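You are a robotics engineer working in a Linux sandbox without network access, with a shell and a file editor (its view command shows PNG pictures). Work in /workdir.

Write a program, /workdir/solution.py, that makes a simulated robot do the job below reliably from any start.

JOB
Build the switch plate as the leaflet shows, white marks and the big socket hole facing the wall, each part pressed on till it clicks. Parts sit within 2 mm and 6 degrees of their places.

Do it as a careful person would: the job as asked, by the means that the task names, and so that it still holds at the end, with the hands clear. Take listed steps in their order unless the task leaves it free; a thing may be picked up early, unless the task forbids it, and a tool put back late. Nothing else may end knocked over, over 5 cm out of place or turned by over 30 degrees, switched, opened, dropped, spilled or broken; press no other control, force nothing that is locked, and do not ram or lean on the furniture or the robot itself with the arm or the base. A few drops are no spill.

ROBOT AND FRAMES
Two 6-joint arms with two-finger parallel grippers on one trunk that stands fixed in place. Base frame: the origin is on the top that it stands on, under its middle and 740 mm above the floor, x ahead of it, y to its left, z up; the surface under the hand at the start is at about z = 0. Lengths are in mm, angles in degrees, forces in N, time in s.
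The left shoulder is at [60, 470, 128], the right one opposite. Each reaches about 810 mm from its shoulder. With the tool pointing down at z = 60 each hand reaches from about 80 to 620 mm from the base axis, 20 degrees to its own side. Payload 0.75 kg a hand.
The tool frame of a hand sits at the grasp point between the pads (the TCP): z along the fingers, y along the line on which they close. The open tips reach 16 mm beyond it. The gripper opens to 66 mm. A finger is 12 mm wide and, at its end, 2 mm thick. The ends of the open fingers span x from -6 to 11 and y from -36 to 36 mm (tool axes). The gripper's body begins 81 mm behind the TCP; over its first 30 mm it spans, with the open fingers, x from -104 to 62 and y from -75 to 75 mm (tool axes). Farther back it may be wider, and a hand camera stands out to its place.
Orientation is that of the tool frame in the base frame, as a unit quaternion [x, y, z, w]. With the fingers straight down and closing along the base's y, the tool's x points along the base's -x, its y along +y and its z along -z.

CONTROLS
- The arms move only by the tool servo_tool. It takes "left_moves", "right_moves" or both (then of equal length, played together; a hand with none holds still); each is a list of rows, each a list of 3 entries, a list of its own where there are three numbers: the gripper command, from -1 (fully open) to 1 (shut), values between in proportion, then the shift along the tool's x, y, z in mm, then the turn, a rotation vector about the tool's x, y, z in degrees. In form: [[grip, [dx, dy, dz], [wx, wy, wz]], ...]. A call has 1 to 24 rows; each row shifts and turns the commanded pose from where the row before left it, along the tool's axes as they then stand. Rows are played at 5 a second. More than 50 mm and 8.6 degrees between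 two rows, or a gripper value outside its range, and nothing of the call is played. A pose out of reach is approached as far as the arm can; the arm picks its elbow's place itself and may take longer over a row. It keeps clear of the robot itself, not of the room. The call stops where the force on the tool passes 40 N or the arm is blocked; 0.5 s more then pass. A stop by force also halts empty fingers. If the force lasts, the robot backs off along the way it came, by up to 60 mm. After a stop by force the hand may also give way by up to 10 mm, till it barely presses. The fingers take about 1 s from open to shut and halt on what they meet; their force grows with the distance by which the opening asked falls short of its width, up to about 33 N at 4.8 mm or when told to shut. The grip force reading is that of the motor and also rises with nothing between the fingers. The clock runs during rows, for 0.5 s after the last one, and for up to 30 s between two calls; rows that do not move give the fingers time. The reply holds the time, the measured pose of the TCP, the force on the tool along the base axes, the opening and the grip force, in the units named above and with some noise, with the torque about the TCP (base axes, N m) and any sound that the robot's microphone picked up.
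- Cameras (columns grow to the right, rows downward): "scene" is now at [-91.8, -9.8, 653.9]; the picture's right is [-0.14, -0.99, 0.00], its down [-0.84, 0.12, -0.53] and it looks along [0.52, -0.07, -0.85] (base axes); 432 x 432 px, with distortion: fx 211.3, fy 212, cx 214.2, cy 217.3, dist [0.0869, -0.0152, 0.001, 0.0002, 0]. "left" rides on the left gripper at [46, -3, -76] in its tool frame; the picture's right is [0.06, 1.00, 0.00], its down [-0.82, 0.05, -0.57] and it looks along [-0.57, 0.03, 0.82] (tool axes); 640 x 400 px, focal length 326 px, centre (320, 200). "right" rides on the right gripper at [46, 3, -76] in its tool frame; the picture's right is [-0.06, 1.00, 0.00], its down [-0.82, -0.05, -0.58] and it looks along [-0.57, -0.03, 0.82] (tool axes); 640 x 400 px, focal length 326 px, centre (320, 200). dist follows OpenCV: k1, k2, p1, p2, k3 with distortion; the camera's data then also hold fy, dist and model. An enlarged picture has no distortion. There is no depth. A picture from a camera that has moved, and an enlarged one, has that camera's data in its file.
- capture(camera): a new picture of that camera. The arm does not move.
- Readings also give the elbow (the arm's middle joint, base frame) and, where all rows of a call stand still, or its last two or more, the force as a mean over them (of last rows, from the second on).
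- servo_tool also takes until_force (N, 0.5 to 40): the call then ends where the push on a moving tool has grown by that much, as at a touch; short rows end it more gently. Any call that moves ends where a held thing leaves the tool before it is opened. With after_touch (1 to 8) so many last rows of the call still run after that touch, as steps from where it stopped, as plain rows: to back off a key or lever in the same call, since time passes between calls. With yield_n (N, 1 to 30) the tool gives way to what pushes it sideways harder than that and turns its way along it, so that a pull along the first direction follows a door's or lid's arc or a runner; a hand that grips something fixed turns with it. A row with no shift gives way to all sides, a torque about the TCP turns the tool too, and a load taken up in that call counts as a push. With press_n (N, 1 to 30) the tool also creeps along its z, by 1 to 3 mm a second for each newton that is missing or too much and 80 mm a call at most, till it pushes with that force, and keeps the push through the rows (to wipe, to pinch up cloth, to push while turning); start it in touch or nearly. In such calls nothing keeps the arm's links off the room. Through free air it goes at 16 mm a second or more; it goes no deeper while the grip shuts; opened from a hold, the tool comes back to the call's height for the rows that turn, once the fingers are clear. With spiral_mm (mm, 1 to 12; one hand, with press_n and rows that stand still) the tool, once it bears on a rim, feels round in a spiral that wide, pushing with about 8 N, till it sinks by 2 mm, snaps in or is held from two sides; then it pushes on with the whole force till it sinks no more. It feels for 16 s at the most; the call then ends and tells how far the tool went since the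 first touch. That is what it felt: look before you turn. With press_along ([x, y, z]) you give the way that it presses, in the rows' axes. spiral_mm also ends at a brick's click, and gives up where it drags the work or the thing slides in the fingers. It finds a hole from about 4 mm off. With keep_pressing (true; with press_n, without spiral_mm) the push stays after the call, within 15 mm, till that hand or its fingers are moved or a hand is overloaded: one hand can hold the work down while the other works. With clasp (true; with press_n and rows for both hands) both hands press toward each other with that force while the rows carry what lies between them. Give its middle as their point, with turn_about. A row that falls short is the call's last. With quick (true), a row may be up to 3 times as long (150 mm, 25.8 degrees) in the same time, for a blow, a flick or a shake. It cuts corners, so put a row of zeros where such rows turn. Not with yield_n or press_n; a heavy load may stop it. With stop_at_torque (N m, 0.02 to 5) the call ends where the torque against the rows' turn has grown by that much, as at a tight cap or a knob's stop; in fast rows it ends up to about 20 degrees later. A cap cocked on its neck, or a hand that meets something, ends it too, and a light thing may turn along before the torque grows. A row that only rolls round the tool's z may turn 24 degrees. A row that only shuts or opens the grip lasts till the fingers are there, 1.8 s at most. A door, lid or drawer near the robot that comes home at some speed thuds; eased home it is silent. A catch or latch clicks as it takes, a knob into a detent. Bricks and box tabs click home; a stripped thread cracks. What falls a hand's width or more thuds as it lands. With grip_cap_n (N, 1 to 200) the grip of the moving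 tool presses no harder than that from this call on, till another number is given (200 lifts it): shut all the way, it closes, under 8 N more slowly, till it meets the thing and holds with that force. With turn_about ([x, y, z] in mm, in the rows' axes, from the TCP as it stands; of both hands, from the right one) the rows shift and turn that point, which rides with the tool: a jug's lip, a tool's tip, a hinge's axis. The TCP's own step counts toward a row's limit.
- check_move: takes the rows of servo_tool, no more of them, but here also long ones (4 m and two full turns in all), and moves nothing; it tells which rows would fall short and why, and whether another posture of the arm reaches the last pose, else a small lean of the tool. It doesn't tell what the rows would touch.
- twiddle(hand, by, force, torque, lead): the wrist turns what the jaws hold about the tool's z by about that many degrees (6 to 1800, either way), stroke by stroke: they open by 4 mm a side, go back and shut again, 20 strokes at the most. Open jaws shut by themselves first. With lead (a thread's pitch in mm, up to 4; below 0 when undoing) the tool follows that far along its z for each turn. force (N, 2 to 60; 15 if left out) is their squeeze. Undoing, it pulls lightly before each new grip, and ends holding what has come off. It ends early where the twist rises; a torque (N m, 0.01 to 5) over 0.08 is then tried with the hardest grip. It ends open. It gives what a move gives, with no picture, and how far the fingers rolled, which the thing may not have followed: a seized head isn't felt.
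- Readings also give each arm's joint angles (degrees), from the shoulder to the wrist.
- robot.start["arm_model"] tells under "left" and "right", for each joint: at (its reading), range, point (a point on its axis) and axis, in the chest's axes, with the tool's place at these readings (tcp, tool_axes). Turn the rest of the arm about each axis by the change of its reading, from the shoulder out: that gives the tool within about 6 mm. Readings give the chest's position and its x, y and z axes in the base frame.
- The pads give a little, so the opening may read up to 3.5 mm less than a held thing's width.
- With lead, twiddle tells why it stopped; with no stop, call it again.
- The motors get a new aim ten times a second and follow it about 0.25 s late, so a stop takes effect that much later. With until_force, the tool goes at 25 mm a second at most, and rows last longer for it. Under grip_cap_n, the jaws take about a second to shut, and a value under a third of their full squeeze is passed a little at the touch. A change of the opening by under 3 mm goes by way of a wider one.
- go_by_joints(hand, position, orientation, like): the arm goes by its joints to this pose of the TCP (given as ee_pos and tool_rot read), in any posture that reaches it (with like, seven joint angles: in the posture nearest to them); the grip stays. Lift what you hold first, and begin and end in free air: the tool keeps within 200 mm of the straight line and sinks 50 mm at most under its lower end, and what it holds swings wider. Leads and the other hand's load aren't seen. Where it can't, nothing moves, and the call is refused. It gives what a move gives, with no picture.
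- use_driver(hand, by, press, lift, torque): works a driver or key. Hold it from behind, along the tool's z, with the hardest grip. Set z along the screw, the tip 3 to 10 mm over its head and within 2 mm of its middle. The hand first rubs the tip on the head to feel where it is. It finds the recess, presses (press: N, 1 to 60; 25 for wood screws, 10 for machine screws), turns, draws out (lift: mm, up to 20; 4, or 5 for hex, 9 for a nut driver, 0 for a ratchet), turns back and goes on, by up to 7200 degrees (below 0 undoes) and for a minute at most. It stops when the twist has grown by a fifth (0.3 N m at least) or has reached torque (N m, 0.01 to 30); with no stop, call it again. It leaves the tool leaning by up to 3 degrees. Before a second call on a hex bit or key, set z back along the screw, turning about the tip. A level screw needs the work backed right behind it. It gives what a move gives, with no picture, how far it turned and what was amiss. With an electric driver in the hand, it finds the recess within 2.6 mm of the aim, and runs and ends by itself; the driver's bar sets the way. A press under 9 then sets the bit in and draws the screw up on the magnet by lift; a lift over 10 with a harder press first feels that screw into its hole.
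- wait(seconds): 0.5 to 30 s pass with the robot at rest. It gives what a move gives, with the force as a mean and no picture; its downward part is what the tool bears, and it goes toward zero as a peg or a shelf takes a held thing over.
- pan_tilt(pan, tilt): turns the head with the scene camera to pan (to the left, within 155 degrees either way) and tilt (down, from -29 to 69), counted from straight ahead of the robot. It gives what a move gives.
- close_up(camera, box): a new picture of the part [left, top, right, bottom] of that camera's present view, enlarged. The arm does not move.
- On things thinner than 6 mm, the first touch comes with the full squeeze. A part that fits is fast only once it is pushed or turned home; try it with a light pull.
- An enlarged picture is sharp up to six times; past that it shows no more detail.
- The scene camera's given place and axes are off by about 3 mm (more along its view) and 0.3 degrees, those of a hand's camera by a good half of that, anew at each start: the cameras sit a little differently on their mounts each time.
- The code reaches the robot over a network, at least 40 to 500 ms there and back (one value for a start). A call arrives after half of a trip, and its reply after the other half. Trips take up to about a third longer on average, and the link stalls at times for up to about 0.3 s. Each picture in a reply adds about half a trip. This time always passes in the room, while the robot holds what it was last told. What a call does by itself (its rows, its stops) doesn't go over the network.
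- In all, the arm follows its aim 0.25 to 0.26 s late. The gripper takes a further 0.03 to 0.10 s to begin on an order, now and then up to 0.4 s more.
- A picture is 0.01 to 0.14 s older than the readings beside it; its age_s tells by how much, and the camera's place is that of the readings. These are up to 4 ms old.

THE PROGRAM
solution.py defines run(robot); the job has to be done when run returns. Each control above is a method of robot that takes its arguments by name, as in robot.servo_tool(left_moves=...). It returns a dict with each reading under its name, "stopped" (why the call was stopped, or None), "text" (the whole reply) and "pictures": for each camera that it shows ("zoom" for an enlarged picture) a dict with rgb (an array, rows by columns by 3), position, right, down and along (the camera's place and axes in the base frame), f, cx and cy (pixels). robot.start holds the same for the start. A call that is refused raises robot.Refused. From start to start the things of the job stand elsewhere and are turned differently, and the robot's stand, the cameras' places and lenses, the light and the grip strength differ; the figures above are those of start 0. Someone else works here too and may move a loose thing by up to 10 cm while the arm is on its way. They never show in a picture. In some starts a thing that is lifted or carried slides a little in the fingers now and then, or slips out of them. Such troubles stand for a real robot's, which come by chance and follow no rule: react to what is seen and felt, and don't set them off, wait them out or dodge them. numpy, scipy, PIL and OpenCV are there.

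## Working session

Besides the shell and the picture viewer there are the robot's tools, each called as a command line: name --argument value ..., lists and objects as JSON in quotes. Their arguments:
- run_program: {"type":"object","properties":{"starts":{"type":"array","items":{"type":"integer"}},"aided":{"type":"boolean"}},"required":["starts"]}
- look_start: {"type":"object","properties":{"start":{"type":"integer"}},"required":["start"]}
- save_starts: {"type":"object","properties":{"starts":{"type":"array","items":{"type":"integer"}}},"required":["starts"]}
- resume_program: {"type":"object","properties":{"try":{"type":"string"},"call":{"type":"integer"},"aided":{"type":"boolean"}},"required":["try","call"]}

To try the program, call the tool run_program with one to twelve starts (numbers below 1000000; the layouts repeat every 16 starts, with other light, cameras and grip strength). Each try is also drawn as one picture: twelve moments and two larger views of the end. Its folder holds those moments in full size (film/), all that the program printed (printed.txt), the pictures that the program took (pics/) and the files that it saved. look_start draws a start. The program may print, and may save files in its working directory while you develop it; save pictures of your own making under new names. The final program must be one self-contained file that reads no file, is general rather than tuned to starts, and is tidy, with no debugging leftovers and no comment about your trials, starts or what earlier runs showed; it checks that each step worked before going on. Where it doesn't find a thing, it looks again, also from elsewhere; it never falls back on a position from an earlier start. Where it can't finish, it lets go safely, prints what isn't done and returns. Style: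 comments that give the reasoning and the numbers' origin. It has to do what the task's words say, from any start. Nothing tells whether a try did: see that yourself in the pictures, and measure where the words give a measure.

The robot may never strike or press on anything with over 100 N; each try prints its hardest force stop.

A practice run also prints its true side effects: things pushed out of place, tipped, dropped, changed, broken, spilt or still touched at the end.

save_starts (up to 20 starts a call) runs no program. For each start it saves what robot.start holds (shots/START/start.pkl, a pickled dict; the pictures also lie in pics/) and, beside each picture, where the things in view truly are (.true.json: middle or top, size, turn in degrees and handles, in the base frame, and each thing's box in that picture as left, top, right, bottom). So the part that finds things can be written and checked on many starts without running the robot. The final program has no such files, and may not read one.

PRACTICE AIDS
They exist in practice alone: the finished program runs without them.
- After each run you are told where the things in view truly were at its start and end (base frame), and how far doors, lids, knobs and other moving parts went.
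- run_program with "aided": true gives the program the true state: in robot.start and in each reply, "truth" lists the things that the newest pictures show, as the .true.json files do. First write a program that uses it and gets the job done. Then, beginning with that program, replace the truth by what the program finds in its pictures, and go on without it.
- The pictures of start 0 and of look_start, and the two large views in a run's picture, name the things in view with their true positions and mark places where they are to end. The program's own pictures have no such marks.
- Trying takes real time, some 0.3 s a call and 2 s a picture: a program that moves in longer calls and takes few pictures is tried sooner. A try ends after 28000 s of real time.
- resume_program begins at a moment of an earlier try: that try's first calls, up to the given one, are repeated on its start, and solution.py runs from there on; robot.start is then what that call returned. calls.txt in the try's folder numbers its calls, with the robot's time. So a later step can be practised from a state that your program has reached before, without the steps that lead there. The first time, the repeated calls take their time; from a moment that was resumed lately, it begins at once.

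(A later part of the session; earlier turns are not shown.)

```bash
cd /workdir && cat src/45_scene.py src/50_moves.py
```

```text
# ---------------------------------------------------------------- the table, from the head

ON_TABLE = (9, 9, 0.01, 0.01, 0.01, 9)   # spread of a fit in which a thing stays level
FREE = (15, 15, 15, 10, 10, 10)          # and of one in which it doesn't


class Scene:
    """What the scene camera finds on the table: good to some 5 mm, the hand cameras do the rest."""

    # Pan and tilt of the head: the whole table, then to either side for a second look.
    GAZES = ((-10, 55), (-40, 55), (25, 55), (-10, 68))

    def __init__(self, robot):
        self.robot = robot
        self.gaze = self.view = self.frame = None
        self.loose, self.built, self.strange = [], [], []
        self.fixtures = list(ROBOT_BULK)

    def look(self, gaze):
        if gaze != self.gaze:
            self.robot.pan_tilt(pan=gaze[0], tilt=gaze[1])
            self.robot.wait(seconds=0.5)
        self.gaze, self.zooms = gaze, []
        self.view = View(self.robot.capture(camera="scene")["pictures"]["scene"])

    def zoom(self, points):
        for view in self.zooms:
            if view.f > 5 * self.view.f and view.inside(view.project(points)).all():
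                return view
        self.zooms.append(self.view.close_up(self.robot, "scene", points))
        return self.zooms[-1]

    def boxes(self, without=None):
        things = [thing for thing in self.loose + self.built if thing is not without]
        return self.fixtures + self.strange + [box for thing in things for box in thing.boxes()]

    def solids(self, without=None):
        """What may hide a thing from a camera."""
        things = [thing for thing in self.loose + self.built if thing is not without]
        return [solid for thing in things for solid in thing.shape.solids_at(thing.T, 0.3)]

    def find_fixtures(self):
        for gaze in self.GAZES:
            self.look(gaze)
            self.frame = self.find_frame()
            if self.frame is not None:
                self.fixtures += [Box(*ends, self.frame) for ends in FRAME_BULK]
                self.fixtures += self.find_leaflet() + self.find_bin()
                return
        raise Trouble("the frame is nowhere to be seen")

    def find_frame(self):
        grid = itertools.product(range(120, 560, 80), range(-380, 260, 80), range(-118, -60, 7))
        ranked = sweep(self.view, frame_shape(coarse=True),
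                       [flat_pose(x, y, FRAME_TOP, yaw) for x, y, yaw in grid], 50, 5)
        for _, T, swing in ranked[:4]:
            T = slid(self.view, T, swing)
            view = self.zoom(Box((-116, -65, -33), (116, 36, 0), T).corners(20))
            best = sweep(view, FRAME, [T @ pose(turn=(0, 0, a)) for a in range(-8, 9, 2)], 20, 2)[0]
            T = Fit([view], FRAME, slid(view, *best[1:]), ON_TABLE, (4, 2, 1.5, 1)).T
            if Fit([view], FRAME, T, FREE, (2, 1.5, 1)).share > 0.7:
                return flat_pose(*T[:3, 3], yaw_of(T))
        return None

    def find_leaflet(self):
        shape = leaflet_shape()
        grid = itertools.product(range(420, 780, 60), range(-320, 160, 60), range(-110, -69, 4))
        score, T, swing = sweep(self.view, shape, [flat_pose(x, y, 0, a) for x, y, a in grid], 40, 5)[0]
        T = Fit([self.view], shape, slid(self.view, T, swing), ON_TABLE, (12, 8)).T
        return [Box((-213, -5, -130), (213, 300, 3), T @ LEAFLET_LEAN)] if score > 0.6 else []

    def find_bin(self):
        """The yellow bin stands where the table, and a spot 60 mm above it, both look yellow."""
        tint = self.view.log[..., 1] - self.view.log[..., 2]
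        yellow = (tint - np.median(tint) > 0.45).astype(np.uint8)
        count, labels, stats, _ = cv2.connectedComponentsWithStats(yellow)
        if count < 2:
            return []
        largest = labels == 1 + stats[1:, cv2.CC_STAT_AREA].argmax()
        hull = cv2.convexHull(cv2.findNonZero(largest.astype(np.uint8)))
        yellow = cv2.fillConvexPoly(np.zeros_like(yellow), hull, 1)
        cells = np.dstack(np.meshgrid(range(0, 900, 5), range(-700, 700, 5), 0.0))
        low, high = (self.view.sample(yellow, self.view.project(cells + (0, 0, z))) for z in (0, 60))
        foot = cells[(low > 0) & (high > 0)]
        if len(foot) < 200:
            return []
        # Behind the bin the table is hidden, so its 150 x 235 x 125 mm count from the near corner.
        x = foot[:, 0].min()
        y = min(foot[foot[:, 0] < x + 60, 1], key=abs)
        return [Box((-15, -85, 0), (245, 85, 128), pose((x, y + 70 * np.sign(y), 0)))]

    def dark_pixels(self, boxes):
        """The pixels much darker than the table around them, except those of the boxes."""
        wood = cv2.morphologyEx(self.view.rgb, cv2.MORPH_CLOSE, np.ones((25, 25), np.uint8))
        # Red and green are what the rockers' colours lack and the wooden things don't.
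        ratio = ((self.view.rgb + 5.0) / (cv2.medianBlur(wood, 21) + 5.0))[..., :2].min(axis=2)
        pixels = np.argwhere(ratio < 0.58)[:, ::-1]
        x, y, _ = self.view.on_level(pixels, 15).T
        return self.outside(pixels[(x > -70) & (x < 800) & (np.abs(y) < 680)], boxes, 6)

    def outside(self, pixels, boxes, margin):
        solids = [box.solid(margin) for box in boxes]
        return pixels[~hidden(self.view.T[:3, 3], self.view.on_level(pixels, 0), solids)]

    def unchanged(self, earlier, points):
        """Whether the picture around the points is still as in an earlier view."""
        if gap(earlier.T, self.view.T)[1] > 0.05:
            return False
        pixels = self.view.project(points)
        (left, top), (right, bottom) = np.clip(
            [pixels.min(axis=0) - 2, pixels.max(axis=0) + 3], 0, None).astype(int)
        change = cv2.blur(self.view.log - earlier.log, (3, 3))
        change = change[top:bottom, left:right] - np.median(change, axis=(0, 1))
        return change.size > 0 and np.abs(change).max() < 0.15

    def survey(self, arms, gaze=GAZES[0], afresh=False):
        """Brings the list of loose parts up to date; only what has changed is looked at closely."""
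        earlier = self.view
        self.look(gaze)
        self.loose = [t for t in self.loose if not afresh and self.unchanged(earlier, t.outline())]
        self.strange = [b for b in self.strange if not afresh and self.unchanged(earlier, b.corners())]
        pixels = self.dark_pixels(self.boxes() + [box for arm in arms for box in arm.boxes(25)])
        if not any(thing.form == "cover" for thing in self.loose + self.built):
            self.loose += self.find_cover(pixels)
        for _ in range(16):
            pixels = self.outside(pixels, self.boxes(), 8)
            dense = np.zeros(self.view.rgb.shape[:2], np.float32)
            dense[pixels[:, 1], pixels[:, 0]] = 1
            _, peak, _, pixel = cv2.minMaxLoc(cv2.GaussianBlur(dense, (0, 0), self.view.f / 70))
            if peak < 0.2:
                break
            spot = self.view.on_level(pixel, 18)
            thing = recognise(self.zoom(corners(spot - 45, spot + 45)), spot, self.solids())
            if thing:
                self.loose.append(thing)
                pixels = pixels[np.linalg.norm(pixels - pixel, axis=1) > 2]
            else:
                self.strange.append(Box(spot - (28, 28, 18), spot + (28, 28, 24)))

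    def free_spots(self, thing):
        """Places between the arms where the table is bare: x, y and the room around them."""
        spots = np.array(list(itertools.product(range(110, 400, 25), range(-200, 151, 25), [10.0])))
        room = np.min([box.distance(spots) for box in self.boxes(thing)], axis=0)
        radius = np.linalg.norm(thing.outline(T=np.eye(4))[:, :2], axis=1).max()
        stretch = np.hypot(spots[:, 0] - 60, np.abs(spots[:, 1]) + 470)
        order = np.argsort(np.maximum(stretch, 530) - np.minimum(room, radius + 60))
        return [(*spots[k, :2], room[k]) for k in order if room[k] > radius + 15][:12]

    def find_cover(self, pixels):
        mask = np.zeros(self.view.rgb.shape[:2], np.uint8)
        mask[pixels[:, 1], pixels[:, 0]] = 1
        count, labels = cv2.connectedComponents(cv2.dilate(mask, np.ones((3, 3), np.uint8)))
        shape, behind = SHAPES["cover"], [Box(*FRAME_BULK[0], self.frame).solid(1)]
        for label in range(1, count):
            spots = self.view.on_level(pixels[labels[pixels[:, 1], pixels[:, 0]] == label], 18)
            (x, y), sides, _ = cv2.minAreaRect(spots[:, :2].astype(np.float32))
            if max(sides) < 150:
                continue
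            poses = [flat_pose(x, y, 10, yaw) for yaw in range(0, 180, 4)]
            T = slid(self.view, *sweep(self.view, shape, poses, 60, 5, behind)[0][1:])
            view = self.zoom(Thing("cover", T).outline(20))
            poses = [T @ pose(turn=turn) for turn in
                     itertools.product(range(-16, 17, 8), range(-8, 9, 4), range(-8, 9, 2))]
            fits = [Fit([view], shape, slid(view, *found[1:]), (9, 9, 5, 6, 4, 4), (5, 3, 2, 1.2), behind)
                    for found in sweep(view, shape, poses, 20, 2.5, behind)[:4]]
            best = max(fits, key=lambda fit: fit.share)
            if best.share > 0.55:
                return [Thing("cover", best.T)]
        return []


def recognise(view, spot, blockers, forms=("socket", "switch", "regulator", "knob"), reach=25):
    """The part that stands near the spot, or None."""
    fits = {}
    for form in forms:
        shape = SHAPES[form]
        poses = [flat_pose(*spot[:2], 0, yaw) for yaw in range(0, 360, 30 if form == "knob" else 9)]
        for _, T, swing in sweep(view, shape, poses, reach, 1.6, blockers)[:2]:
            T = slid(view, T, swing)
            for reaches in ((3, 2), (2,)):
                T = Fit([view], shape, face_mark(view, shape, T), ON_TABLE, reaches, blockers).T
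            fits[Fit([view], shape, face_mark(view, shape, T), ON_TABLE, (1.5, 1), blockers)] = form
    best = max(fits, key=lambda fit: fit.share, default=None)
    if DEBUG is not None: DEBUG.append((spot, [(f[:3], round(k.share, 2)) for k, f in fits.items()]))
    if best is None or best.share < 0.62:
        return None
    colour = rocker_colour(view, best.T) + " " if fits[best] == "switch" else ""
    return Thing(colour + fits[best], best.T)


def rocker_colour(view, T):
    """The colour of a switch; its white mark tells the colour of the light."""
    rocker, mark = (view.sample(view.log, view.project(apply(T, points))).mean(axis=0)
                    for points in (corners((-5, -14, 36.5), (5, 5, 36.5)), SHAPES["switch"].white))
    red, green, blue = rocker - mark
    return "red" if red - green > 0.3 else "blue" if blue - red > 0.3 else "black"


# ---------------------------------------------------------------- getting about

def leaning(at, yaw, tilt):
    """A pose whose z points down, but for a tilt toward the direction yaw."""
    return pose(at, (0, 0, yaw)) @ pose(turn=(0, 180 - tilt, 0))


# A hand's camera sees past its fingers along this line, 19 degrees off the tool's z.
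SIGHT = pose((46, 0, -76), (0, -19, 0))
ROOM = 20.0   # clearance on the way: the hand trails its aim and rests up to a centimetre off it


class Mover:
    """Takes the hands from place to place around everything that the scene holds."""

    def __init__(self, robot):
        self.robot, self.scene = robot, Scene(robot)
        self.left, self.right = self.arms = Arm(robot, "left"), Arm(robot, "right")

    def obstacles(self, arm, without=None):
        other = self.left if arm is self.right else self.right
        return self.scene.boxes(without) + other.boxes(15)

    @staticmethod
    def parking(arm):
        """Ahead of its own shoulder a hand hides nothing from the scene camera."""
        return arm.joints_for(leaning(arm.chain.shoulder + (240, 0, 122), 0, 0))

    def park(self, *arms):
        for arm in arms or self.arms:
            if np.abs(arm.q - self.parking(arm)).max() > 6:
                self.travel(arm, arm.tool(self.parking(arm)))

    def travel(self, arm, T):
        """Goes by the joints, which passes no singular posture; over or around what's in the way."""
        goal, boxes = arm.joints_for(T), self.obstacles(arm)
        load = [arm.load.outline(T=arm.held)] if arm.load else []

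        def room(path):
            return min(arm.clearance(q, boxes, arm.width, load) for q in path)

        def above(q, height):
            """The posture that much higher, drawn toward the shoulder if it has to be."""
            high = raised(arm.tool(q), height)
            inward = unit((arm.chain.shoulder - high[:3, 3]) * (1, 1, 0))
            postures = (arm.joints_for(pose(inward * k) @ high) for k in range(0, 200, 20))
            return next(filter(arm.allows, postures), q)

        needed = min(ROOM, room([arm.q, goal]) - 2)
        ways = [[]] + [[above(arm.q, height), *middle, above(goal, height)]
                       for middle in ([], [self.parking(arm)]) for height in (30, 70, 140)]
        for way in ways:
            path = self.steps(arm, [arm.q, *way, goal])
            if room(path) >= needed:
                arm.follow(path)
                arm.anchor()
                return
        raise Trouble(f"the {arm.side} arm has no clear way")

    @staticmethod
    def steps(arm, postures):
        """Postures for the rows, at up to 180 mm/s and 35 degrees/s, easing in and out."""
        lengths = [0.0]
        for a, b in zip(postures, postures[1:]):
            tools = [arm.tool(q) for q in np.linspace(a, b, 9)]
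            rows = 8 * max(max(np.divide(gap(*pair), (36, 7))) for pair in zip(tools, tools[1:]))
            lengths.append(lengths[-1] + rows + 1e-6)
        count = int(lengths[-1]) + 4
        speed = np.minimum(np.minimum(np.arange(count), np.arange(count)[::-1]) + 0.5, 3)
        along = np.cumsum(speed) / speed.sum() * lengths[-1]
        return np.column_stack([np.interp(along, lengths, joint) for joint in np.transpose(postures)])

    def lookouts(self, arm, target, distances, room):
        """Tool poses that the arm can take, with the target in its camera's free sight."""
        boxes = self.obstacles(arm)
        for distance, lean, yaw, spin in itertools.product(
                distances, (19, 35, 50), range(-180, 180, 20), (0, -30, 30)):
            T = leaning(target, yaw, lean) @ pose((0, 0, -distance), (0, 0, spin)) @ inv(SIGHT)
            q = arm.joints_for(T)
            if arm.allows(q) and abs(q[3]) < 70 and arm.clearance(q, boxes, OPEN) > room:
                yield T

    def calibrate(self, arm):
        """Looks at the frame from five unlike postures, to learn how the arm's readings are off."""
        frame = self.scene.frame
        poses = []
        for distance in (260, 320, 390, 470):
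            if len(poses) < 25:
                poses += self.lookouts(arm, frame[:3, 3], [distance], 50)
        postures = np.array([arm.joints_for(T) for T in poses]).reshape(-1, 6) * (2, 1, 1, 1, 1, 0.25)
        appeal = -np.linalg.norm(postures - postures.mean(axis=0), axis=1)
        sightings, views, visited = [], [], []
        for _ in range(min(9, len(poses))):
            visited.append(appeal.argmax())
            appeal = np.linalg.norm(postures[:, None] - postures[visited], axis=2).min(axis=1)
            self.travel(arm, poses[visited[-1]])
            views.append(arm.look())
            blockers = arm.fingers(3) + (self.scene.solids() if sightings else [])
            away = unit(frame[:3, 3] - views[-1].T[:3, 3])
            guesses = [pose(away * far) @ frame @ pose(turn=(0, 0, yaw))
                       for far in (-20, -10, 0, 10, 20) for yaw in range(-9, 10, 3)]
            for _, T, swing in sweep(views[-1], FRAME, guesses, 75, 2.5, blockers)[:1]:
                T = Fit(views[-1:], FRAME, swing @ T, FREE, (5, 3, 2), blockers).T
                arm.read(self.robot.wait(seconds=0.5))
                view = arm.look(Box((-116, -62, -33), (116, 36, 0), T).corners(5))
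                fit = Fit([view], FRAME, T, FREE, (3, 2, 1, 0.6), blockers)
                keep("cal", view, ("frame", fit.T), blockers=blockers); trace("cal", arm.side, arm.q, fit.share, show(inv(frame) @ fit.T))
                if fit.share > 0.6:
                    sightings.append((arm.q, inv(view.T) @ fit.T))
                    arm.fit_offsets(sightings, frame)
            if len(sightings) == 5:
                break
        if len(sightings) < 3:
            raise Trouble(f"the {arm.side} hand's camera doesn't find the frame")
        arm.fit_mount(views)
        arm.fit_offsets(sightings, frame)
        arm.calibrated = True
```

```bash
cd /workdir && cat src/55_grips.py; echo ------; cat /tmp/common.py; echo -----; cat /tmp/exp.py; echo ----; cat tools/sub.py tools/g.py tools/dev.py
```

```text
# ---------------------------------------------------------------- taking and setting down

# A way to hold a part: the tool's pose in the part's axes, the width between the fingers, how
# awkward it is, and whether the part can be built in with it.
Grip = collections.namedtuple("Grip", "T width cost final")


def grips_for(form):
    def grip(at, yaw, tilt, beyond, *rest):
        """The fingertips end 'beyond' mm past the point."""
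        return Grip(leaning(at, yaw, tilt) @ pose((0, 0, beyond) - TIP), *rest)

    grips = []
    for tilt in (0, 10, 20):
        corner = 5 * np.tan(np.radians(tilt))   # how much lower a tilted fingertip's corner is
        for yaw in (180, 0):
            cost = tilt + 15 * (yaw == 0)
            if form == "cover":
                # By a long rim, and not deep: the inner finger has to stay above the rockers.
                grips += [grip((0, y, 9), yaw, tilt, 5 - corner / 2, 19.4, cost, True) for y in (-32.3, 32.3)]
            elif form == "knob":
                grips += [grip((0, 0, 10), yaw, tilt, 5 - corner, 26, cost, True)]
            else:
                # By the head's ends, which stay free in the frame, down to 2 mm over its lower edge.
                grips += [grip((0, 0, 30), yaw, tilt, 16, 44, cost, True)]
    for tilt in (0, 15, 30, 45, -15, -30, -45):
        cost = abs(tilt) + 10 * (tilt < 0)
        if form == "cover":
            grips += [grip((x, y, 9), yaw, tilt, 5, 19.4, cost + abs(x), False)
                      for x in (0, -25, 25) for y in (-32.3, 32.3) for yaw in (0, 180)]
        elif form == "knob":
            grips += [grip((0, 0, 10), yaw, tilt, 4, 26, cost, False) for yaw in range(0, 360, 30)]
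        else:
            narrow = 21.5 if form == "switch" else 44
            grips += [grip((0, 0, 30), yaw, tilt, 16, narrow if yaw % 180 else 44, cost, False)
                      for yaw in range(0, 360, 90)]
    return sorted(grips, key=lambda grip: grip.cost)


LIFT = 70.0     # a part is carried this high: 24 mm over the frame and over the other parts
NEAR = pose((0, 0, -22))   # from here the open fingers go straight in


class Handler(Mover):
    """Picks parts up and sets them down."""

    def spare(self, arm, thing, T, grip):
        """How much wider than the part the fingers may be to take it at T; None if it can't be taken."""
        tool = T @ grip.T
        postures = [arm.joints_for(P) for P in (tool, tool @ NEAR, raised(tool, LIFT))]
        if all(map(arm.allows, postures)):
            boxes = self.obstacles(arm, thing)
            for spare in (18, 8):
                if all(arm.clearance(q, boxes, grip.width + spare) > 2.5 for q in postures):
                    return spare
        return None

    def sight(self, arm, thing, reach):
        """Finds a loose thing with the hand's camera, within reach of where it is thought to be."""
        view = arm.look(thing.outline(reach))
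        blockers = arm.fingers() + self.scene.solids(thing) + FRAME.solids_at(self.scene.frame)
        guesses = [thing.T @ pose(turn=(0, 0, yaw)) for yaw in range(-9, 10, 3)]
        for _, T, swing in sweep(view, thing.shape, guesses, reach, 1.5, blockers)[:1]:
            T = Fit([view], thing.shape, slid(view, T, swing), (6, 6, 3, 3, 3, 5), (4, 2), blockers).T
            if thing.shape.white is not None:
                T = face_mark(view, thing.shape, T)
            fit = Fit([view], thing.shape, T, (3, 3, 3, 3, 3, 5), (1.5, 1, 0.6), blockers)
            keep("sight", view, (thing.form, fit.T), blockers=blockers); trace("sight", thing.name, fit.share, change_between(thing.T, fit.T), show(fit.T)[:3], tilt_of(fit.T))
            if fit.share > 0.5:
                thing.T = fit.T
                return
        raise Trouble(f"the {thing.name} isn't where it was")

    def check_hold(self, arm, view=None):
        """Measures how the part sits in the fingers, where it may slide at any time."""
        thing, T = arm.load, arm.T @ arm.held
        view = view or arm.look(thing.outline(6, T))
        fit = Fit([view], thing.shape, T, (3, 3, 3, 4, 4, 4), (3, 2, 1, 0.5), arm.fingers())
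        keep("hold", view, (thing.form, fit.T), blockers=arm.fingers()); trace("hold", fit.share, arm.width, show(inv(T) @ fit.T))
        if fit.share < 0.4:
            raise Trouble(f"the {thing.name} has slipped")
        arm.held = inv(arm.T) @ fit.T

    def pick(self, arm, thing, grip):
        boxes = self.obstacles(arm)
        facing = pose(thing.middle(), turn_of(thing.T @ grip.T))
        for distance in (170, 200, 230, 260):
            lookout = facing @ pose(-apply(SIGHT, (0, 0, distance)))
            if arm.clearance(arm.joints_for(lookout), boxes, OPEN) > ROOM + 5:
                break
        if not arm.allows(arm.joints_for(lookout)):
            lookout = raised(thing.T @ grip.T, LIFT)
        arm.opening = OPEN
        self.travel(arm, lookout)
        self.sight(arm, thing, 20)
        spare = self.spare(arm, thing, thing.T, grip)
        if spare is None:
            raise Trouble(f"the {thing.name} can't be taken that way")
        arm.opening = grip.width + spare
        arm.line(thing.T @ grip.T @ NEAR)
        arm.settle(thing.T @ grip.T @ NEAR, 2.0)
        self.sight(arm, thing, 8)
        arm.line(raised(thing.T @ grip.T, 2), 5)
        arm.settle(thing.T @ grip.T, 0.7, 8)
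        trace("at grip", show(inv(thing.T @ grip.T) @ arm.T))
        arm.set_fingers(0)
        trace("shut", arm.width, show(inv(thing.T @ grip.T) @ arm.T), arm.reply[arm.side + "_finger_force"])
        if not -5 < arm.width - grip.width < 2:
            raise Trouble(f"the fingers missed the {thing.name}")
        self.scene.loose.remove(thing)
        arm.load, arm.held = thing, inv(grip.T)
        arm.line(raised(arm.T, LIFT), 12)
        self.check_hold(arm)

    def set_down(self, arm, T):
        thing = arm.load
        self.travel(arm, raised(T @ inv(arm.held), LIFT))
        arm.line(raised(T @ inv(arm.held), 15))
        self.check_hold(arm)
        tool = T @ inv(arm.held)
        arm.line(raised(tool, 3), 4)
        arm.settle(raised(tool, 2), 1.5)
        # Aimed 3 mm too low, the soft arm stands the part on the table with a few newtons.
        arm.line(raised(tool, -3), 1, free=False)
        trace("down", show(inv(T) @ arm.T @ arm.held))
        self.let_go(arm, 12)
        thing.T = T
        self.scene.loose.append(thing)

    def let_go(self, arm, spare, lift=LIFT):
        arm.set_fingers(min(arm.width + spare, OPEN))
        arm.load = None
        arm.line(raised(arm.T, 20), 6)
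        arm.line(raised(arm.T, lift - 20))

    def plan_relay(self, thing, finals):
        """An arm, a grip and a place on the table from which a final grip can take the thing."""
        picks = [(arm, grip) for grip in grips_for(thing.form) for arm in self.arms
                 if not grip.final and self.spare(arm, thing, thing.T, grip)]
        plans = []
        for (x, y, room), yaw in itertools.product(self.scene.free_spots(thing), range(0, 360, 20)):
            T = flat_pose(x, y, 0, yaw)
            onward, final = min(((self.strain(self.right, T, grip), grip) for grip in finals), key=lambda pair: pair[0])
            if onward < np.inf:
                plans += [(self.strain(arm, T, grip) + onward - min(room, 90), arm, grip, T, final)
                          for arm, grip in picks[:4]]
        for cost, arm, grip, T, final in sorted(plans, key=lambda plan: plan[0])[:200]:
            if cost < np.inf and self.spare(arm, thing, T, grip) and self.spare(self.right, thing, T, final):
                return arm, grip, T
        raise Trouble(f"no hand can get at the {thing.name}")

    @staticmethod
    def strain(arm, T, grip):
        """How awkward it is to hold a part over T: near full stretch, or with the wrist wound up."""
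        q = arm.joints_for(raised(T @ grip.T, LIFT))
        if not arm.allows(q):
            return np.inf
        return grip.cost + max(0, 50 - q[2]) + 0.5 * max(0, abs(q[5]) - 110) + 0.05 * abs(q[5])

------
def see(m,arm,goal,tag):
    sc=m.scene; view=arm.look(); m.check_hold(arm,view)
    blk=arm.fingers()+sc.solids()+arm.load.shape.solids_at(arm.T@arm.held,.5)
    f=Fit([view],FRAME,sc.frame,(3,3,3,.5,.5,.5),(3,2,1,.5),blk); keep(tag,view,('frame',f.T),blockers=blk)
    trace(tag,f.share,'frame',show(inv(sc.frame)@f.T),'REL',show(inv(f.T@goal)@arm.T@arm.held),arm.force)
    return f.T@goal
def setup(robot,both=True):
    robot=Spy(robot)
    m=Handler(robot); m.park(); sc=m.scene
    sc.find_fixtures(); sc.survey(m.arms)
    for a in (m.arms if both else [m.right]):
        m.calibrate(a); m.park()
    return m
def fetch(m,name,goal):
    sc=m.scene;R=m.right
    for k in range(4):
        m.park(); sc.survey(m.arms)
        t=[t for t in sc.loose if t.name==name][0]
        finals=[g for g in grips_for(t.form) if g.final and m.strain(R,sc.frame@goal,g)<1e9]
        g=next((g for g in finals if m.spare(R,t,t.T,g)),None)
        try:
            if g: m.pick(R,t,g); break
            arm,g,T=m.plan_relay(t,finals); trace('relay',arm.side,g.cost,show(T)); m.pick(arm,t,g); m.set_down(arm,T)
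        except Trouble as e: trace('TROUBLE',e)
    trace('==',name,g.cost); return t
-----
def run(robot):
    m=setup(robot,False); sc=m.scene; R=m.right; rng=np.random.default_rng(1); log=[]
    for name,x in (('socket',-67.5),('red switch',-33.75)):
        goal=pose((x,0,0)); t=fetch(m,name,goal)
        m.travel(R,raised(sc.frame@goal@inv(R.held),35))
        R.line(raised(sc.frame@goal@inv(R.held),18),8)
        G=see(m,R,goal,'high'); foot=R.held[:3,3]
        rel=lambda: show(inv(G)@R.T@R.held)
        offs=[(a*d[0],a*d[1]) for a in (1,1.8,2.6) for d in ((1,0),(0,1),(-1,0),(0,-1))]+[(0,0)]
        for o in offs:
            if o[0]<-2 and x>-60: continue
            P=G@pose((*o,3.5))@inv(R.held)
            R.line(P,3); R.settle(P,.6,5,point=foot)
            G=see(m,R,goal,'low'); a=R.q-R.bias; q0=R.q; seq=[rel()]
            for k in range(14):
                b=a+[0,.7+.17*k,0,0,0,0]
                R.play(list(np.linspace(R.chain.solve(R.aim),b,3)[[1,2,2]]),False); seq.append(rel()); log.append((b+R.bias,R.q,R.force))
                if rel()[2]<-6 or (b+R.bias-R.q)[1]>1.9: break
            trace('TRY',o,'start',seq[0],'z',np.array(seq)[1:,2].round(1),'end',seq[-1][:2],'pull',np.array([l[0][1]-l[1][1] for l in log[-len(seq)+1:]]).round(1),R.force[2])
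            see(m,R,goal,'end')
            if o!=(0,0):
                R.line(raised(R.T,14-rel()[2]),3,False); R.anchor()
        R.play([R.q-R.bias]*2,False); R.set_fingers(52); see(m,R,goal,'released')
        R.load=None; t.T=G@pose((0,0,-15))
        for z in (-6,-10,-14,-18,-22):
            v=R.look(t.outline(8)); f=Fit([v],t.shape,G@pose((0,0,z)),(1,1,4,2,2,2),(2,1,.5),R.fingers()+FRAME.solids_at(sc.frame)+sc.solids()); trace('DROPPED',f.share,show(inv(G)@f.T))
        g=leaning((0,0,26),yaw_of(inv(G)@R.T@pose(turn=(0,180,0))),0)@pose(-TIP)
        R.line(G@pose((0,0,-13))@g,4); R.settle(G@pose((0,0,-13))@g,1); R.set_fingers(0); R.held=inv(g)
        K=np.array([.75,4.6,3.96,1.36,.65,.18]); c=R.clicks
        for F in (4,7,10,13,16,19,22,25,28):
            J=R.chain.jacobian(R.q+R.offsets,TIP); b=R.joints_for(G@pose((0,0,rel()[2]))@g)-R.bias-np.degrees(J[2])*F/1000/K
            R.play(list(np.linspace(R.chain.solve(R.aim),b,3)[[1,2,2,2]]),False); trace('PRESS',F,rel(),R.force)
            if R.clicks>c: break
        R.play([R.q-R.bias]*2,False); m.let_go(R,12); t.T=sc.frame@goal@pose((0,0,-22)); m.sight(R,t,10); sc.built.append(t)
----
def sub(f,a,b):
    import glob
    f=glob.glob(f'/workdir/src/{f}*')[0]
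    s=open(f).read(); assert s.count(a)==1,(f,s.count(a),a); open(f,'w').write(s.replace(a,b))
def between(f,a,b,new):
    import glob
    f=glob.glob(f'/workdir/src/{f}*')[0]
    s=open(f).read(); i=s.index(a); j=s.index(b,i) if b else len(s); open(f,'w').write(s[:i]+new+s[j:])
# usage: g.py RUN [tags or call numbers...] [-cN cols] [-sX scale] [-n nodots]
exec(open('/workdir/tools/dev.py').read())
R=load_views(sys.argv[1]); a=sys.argv[2:]; o={x[1]:x[2:] for x in a if x[0]=='-'}; a=[x for x in a if x[0]!='-']
if not a: print([(r[1],r[0]) for r in R])
else: gallery([r for r in R if r[0] in a or str(r[1]) in a or f'{r[1]}{r[0]}' in a][:int(o.get('m',12))],int(o.get('c',3)),float(o.get('s',1)),dots='n' not in o)
import glob,pickle,json,sys
for _f in sorted(glob.glob('/workdir/src/[0-9]*.py')): exec(compile(open(_f).read(),_f,'exec'))
np.set_printoptions(precision=2,suppress=True,linewidth=170)
def draw(view,items,scale=1,gamma=0.6,blockers=()):
    im=(255*(view.rgb[...,::-1]/255.)**gamma).astype(np.uint8)
    im=cv2.resize(im,None,fx=scale,fy=scale,interpolation=cv2.INTER_CUBIC)
    for it in items:
        sh,T=it[:2]
        e=Edges(view,sh,T,it[2] if len(it)>2 else blockers)
        if len(e.points)<2: continue
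        e.search(1.0); off,w=e.misfit(T,0.3); ok=(abs(off)<np.maximum(.35,1/e.scale))&(w>0)
        for p,o in zip(e.pixels,ok):
            cv2.circle(im,tuple(int(round(x*16)) for x in (p+.5)*scale-.5),16,(0,255,0) if o else (0,0,255),-1,cv2.LINE_AA,4)
    return im
def sheet(ims,cols=2,name='out/a.png'):
    h=max(i.shape[0] for i in ims);w=max(i.shape[1] for i in ims)
    ims=[cv2.copyMakeBorder(i,0,h-i.shape[0],0,w-i.shape[1],0) for i in ims]
    while len(ims)%cols: ims.append(ims[0]*0)
    cv2.imwrite('/workdir/'+name,np.vstack([np.hstack(ims[i:i+cols]) for i in range(0,len(ims),cols)]))
def show(T): return np.concatenate([T[:3,3],turn_of(T)]).round(2)
def pnp(view,obj,px):
    K=np.array([[view.f,0,view.centre[0]],[0,view.f,view.centre[1]],[0,0,1]])
    ok,r,t=cv2.solvePnP(np.array(obj,float),np.array(px,float),K,None,flags=cv2.SOLVEPNP_SQPNP)
    return view.T@pose(t.ravel(),np.degrees(r.ravel()))
def bundle(make,params,free,groups,reaches=(1.5,1,0.7,0.5),blk=lambda v:()):
    """groups: list of [views,T]; refine params"""
    for reach in reaches:
      for g in groups: g[1]=Fit(g[0],make(**params),g[1],[50]*3+[20]*3,[reach,reach],blk(g[0][0])).T
      for rep in range(2):
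        sh=make(**params); n=len(free); Js=[];rs=[]
        alt=[make(**{**params,k:params[k]+1e-4}) for k in free]
        for gi,(views,T) in enumerate(groups):
            for v in views:
                e=Edges(v,sh,T,blk(v))
                if len(e.points)<4: continue
                e.search(reach); off,w=e.misfit(T,reach*.5); J=np.zeros((len(off),n+6*len(groups)))
                J[:,n+6*gi:n+6*gi+6]=e.jacobian(T)
                for k,a in enumerate(alt):
                    e2=Edges(v,a,T,blk(v))
                    if len(e2.points)==len(e.points): J[:,k]=np.sum((e2.pixels-e.pixels)*e.normal,1)/e.scale/1e-4
                sw=np.sqrt(w)/(0.05+0.3/e.scale); Js.append(J*sw[:,None]); rs.append(off*sw)
        J=np.vstack(Js);r=np.concatenate(rs); H=J.T@J+np.eye(J.shape[1])*1e-2; d=np.linalg.solve(H,J.T@r)
        for k,x in zip(free,d): params[k]+=x
        for gi,g in enumerate(groups): g[1]=g[1]@pose(d[n+6*gi:n+6*gi+3],d[n+6*gi+3:n+6*gi+6])
    sd=np.sqrt(np.diag(np.linalg.inv(H)))
    print(' '.join(f'{k}={params[k]:.2f}({s:.2f})' for k,s in zip(free,sd)),'rms',r.std().round(2))
    return params
def tool_of(r,hand):
    T=np.eye(4);T[:3,:3]=Rotation.from_quat(r[hand+'_tool_rot']).as_matrix();T[:3,3]=r[hand+'_ee_pos'];return T
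def fing0(w):
    s=Shape(3)
    for sg in (-1,1):
        P=np.array([[0,0,1,16],[0,0,-1,70],[0,-sg,0,-w/2],[1,0,.22,9.5+.22*16],[-1,0,.2,.5+.2*16],[0,sg,.35,w/2+1.5+.35*16]],float)
        s.solids.append(P/np.linalg.norm(P[:,:3],axis=1)[:,None])
    return s
def plot(series,w=640,h=200):
    im=np.full((h,w,3),255,np.uint8); lo=min(min(s) for s in series);hi=max(max(s) for s in series)
    for s,c in zip(series,((255,0,0),(0,0,255),(0,150,0),(0,0,0))):
        P=np.column_stack([np.linspace(5,w-5,len(s)),h-5-(np.array(s)-lo)/(hi-lo)*(h-10)]).astype(np.int32)
        cv2.polylines(im,[P],False,c,1,cv2.LINE_AA)
        for p in P: cv2.circle(im,tuple(int(x) for x in p),1,c,-1)
    cv2.putText(im,f'{lo:.2f}..{hi:.2f}',(5,15),0,.5,(0,0,0)); return im
def load_views(run):
    out=[]
    with open(glob.glob(f'/workdir/runs/{run}')[0]+'/views.pkl','rb') as f:
        while True:
            try: tag,n,d,items,blk=pickle.load(f)
            except EOFError: return out
            out.append((tag,n,d,items,blk))
def mkview(d):
    v=object.__new__(View); v.__dict__=dict(d); v.rgb=cv2.imdecode(d['rgb'],1); v.log=np.log(v.rgb.astype(np.float32)+25); return v
def shp(k): return FRAME if k=='frame' else SHAPES[k]
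def gallery(recs,cols=3,scale=1,name='out/a.png',dots=True):
    ims=[]
    for tag,n,d,items,blk in recs:
        im=draw(mkview(d),[(shp(k),T) for k,T in items] if dots else [],scale,blockers=blk); cv2.putText(im,f'{n} {tag}',(5,18),0,.6,(0,255,255),2); ims.append(im)
    sheet(ims,cols,name)
def trace(*a): pass
def keep(*a,**k): pass
```

View /workdir/start0/pics/000_scene.png

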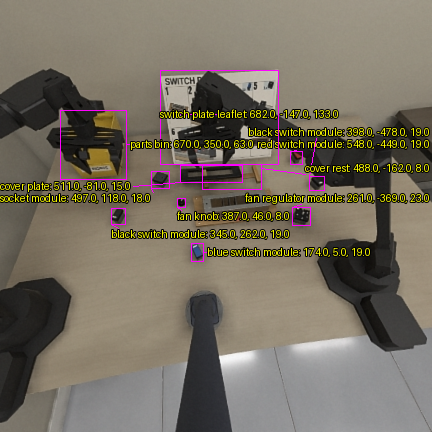

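```bash
cd /workdir && grep -E "TRY|PRESS|DROPPED|released|>>|==" runs/016_start29/trace.txt | cut -c1-260 | head -70; cat runs/016_start29/printed.txt | tail -20
```

```text
[62] == socket 0
[78] TRY (1, 0) start [ 0.55 -0.47 -4.68  0.09  0.34  0.02] z [-3.6 -3.8 -4.1 -5.3 -7.6] end [ 0.35 -0.51] pull [0.8 0.9 1.  1.1 0.5] -1.8
[98] TRY (0, 1) start [ 0.58  1.24  1.25 -0.25 -0.02  0.01] z [ 1.5  1.6  0.6  0.4  0.  -2.2 -2.6 -3.9 -5.6 -8. ] end [0.49 0.1 ] pull [0.8 0.9 1.1 1.2 1.3 1.5 1.6 1.6 1.4 1.2] -2.5
[112] TRY (-1, 0) start [-0.08 -0.38 -4.37 -0.43 -0.38  0.01] z [-4.5 -4.9 -5.4 -8.1] end [ 0.23 -0.6 ] pull [0.8 0.9 1.1 0.8] -3.0
[132] TRY (0, -1) start [ 0.19 -1.4   2.5  -0.61 -0.69  0.17] z [ 5.1  5.   2.4  0.7  0.3 -0.3 -2.7 -4.2 -5.7 -8. ] end [ 1.16 -0.75] pull [0.7 0.8 1.  0.9 1.1 1.3 1.2 1.4 1.2 1.3] 3.6
[148] TRY (1.8, 0.0) start [ 0.57 -0.51 -2.6  -0.52  0.45  0.12] z [-2.  -2.5 -3.4 -3.7 -4.4 -7.3] end [ 0.59 -0.38] pull [0.7 0.7 1.  1.  1.2 0.9] -2.6
[169] TRY (0.0, 1.8) start [-0.61  1.69  2.32 -0.01  0.04  0.08] z [1.9 2.  2.2 1.8 2.  1.9 2.  1.9 2.1 2.  1.9] end [-1.33  2.31] pull [0.7 0.9 1.  1.2 1.2 1.3 1.5 1.7 1.5 1.7 2. ] 19.6
[191] TRY (-1.8, 0.0) start [-1.8   0.31  2.37 -0.16 -0.19  0.  ] z [1.7 1.7 1.8 1.8 1.8 1.6 1.5 1.7 1.7 1.6 1.4 1.1] end [-2.34  0.99] pull [0.7 0.8 0.9 0.9 1.  1.2 1.6 1.6 1.7 1.7 1.8 2.1] 21.7
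[212] TRY (0.0, -1.8) start [ 0.37 -2.51  1.84 -0.56  0.22  0.04] z [2.2 2.  2.  2.  2.  2.  2.  1.9 2.  1.9 1.9] end [-0.07 -2.94] pull [0.7 0.8 0.9 1.  1.1 1.3 1.4 1.6 1.8 1.9 2. ] 14.4
[235] TRY (2.6, 0.0) start [ 1.88 -1.01  1.36  0.18  0.72 -0.06] z [ 0.4  0.4  2.   1.9  1.3  1.   0.8  0.6 -2.3 -3.  -3.7 -4.4 -5.9] end [ 0.92 -0.7 ] pull [0.9 1.  1.1 1.3 1.5 1.2 1.5 1.6 1.8 1.7 1.7 1.8 2. ] 6.0
[257] TRY (0.0, 2.6) start [ 0.07  2.85  3.71  0.58 -0.2  -0.07] z [1.7 1.9 1.9 1.6 1.7 1.6 1.8 1.7 1.5 1.7 1.7 1.8] end [-0.98  3.95] pull [0.9 0.6 0.8 1.  1.1 1.4 1.4 1.6 1.8 1.7 1.9 2.1] 14.7
[277] TRY (-2.6, 0.0) start [-3.17  0.36  1.97  0.25  0.3  -0.08] z [2.2 2.1 2.1 2.1 1.8 1.6 1.6 1.6 1.4 1.1] end [-3.47  0.7 ] pull [0.7 0.8 1.  1.2 0.8 1.1 1.3 1.5 1.9 2.2] 18.8
[298] TRY (0.0, -2.6) start [ 0.04 -2.86  3.8  -0.53  0.06  0.36] z [  3.1   1.9   1.9   2.    2.    2.1   2.    2.    1.9   2.  -10.5] end [ 0.48 -0.64] pull [0.6 0.8 1.1 1.1 1.3 1.1 1.3 1.5 1.7 1.7 0.4] -2.4
[313] TRY (0, 0) start [ 0.75 -0.33 -1.79 -0.47 -0.84 -0.18] z [  0.1  -0.1  -3.2  -5.  -10.2] end [ 0.99 -0.35] pull [0.4 0.6 0.3 0.5 0.8] 3.2
Traceback (most recent call last):
  File "solution.py", line 1388, in run
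    R.play([R.q-R.bias]*2,False); R.set_fingers(52); see(m,R,goal,'released')
                                                     ~~~^^^^^^^^^^^^^^^^^^^^^
  File "solution.py", line 1342, in see
    sc=m.scene; view=arm.look(); m.check_hold(arm,view)
                                 ~~~~~~~~~~~~^^^^^^^^^^
  File "solution.py", line 1262, in check_hold
    raise Trouble(f"the {thing.name} has slipped")
<run_path>.Trouble: the socket has slipped
```

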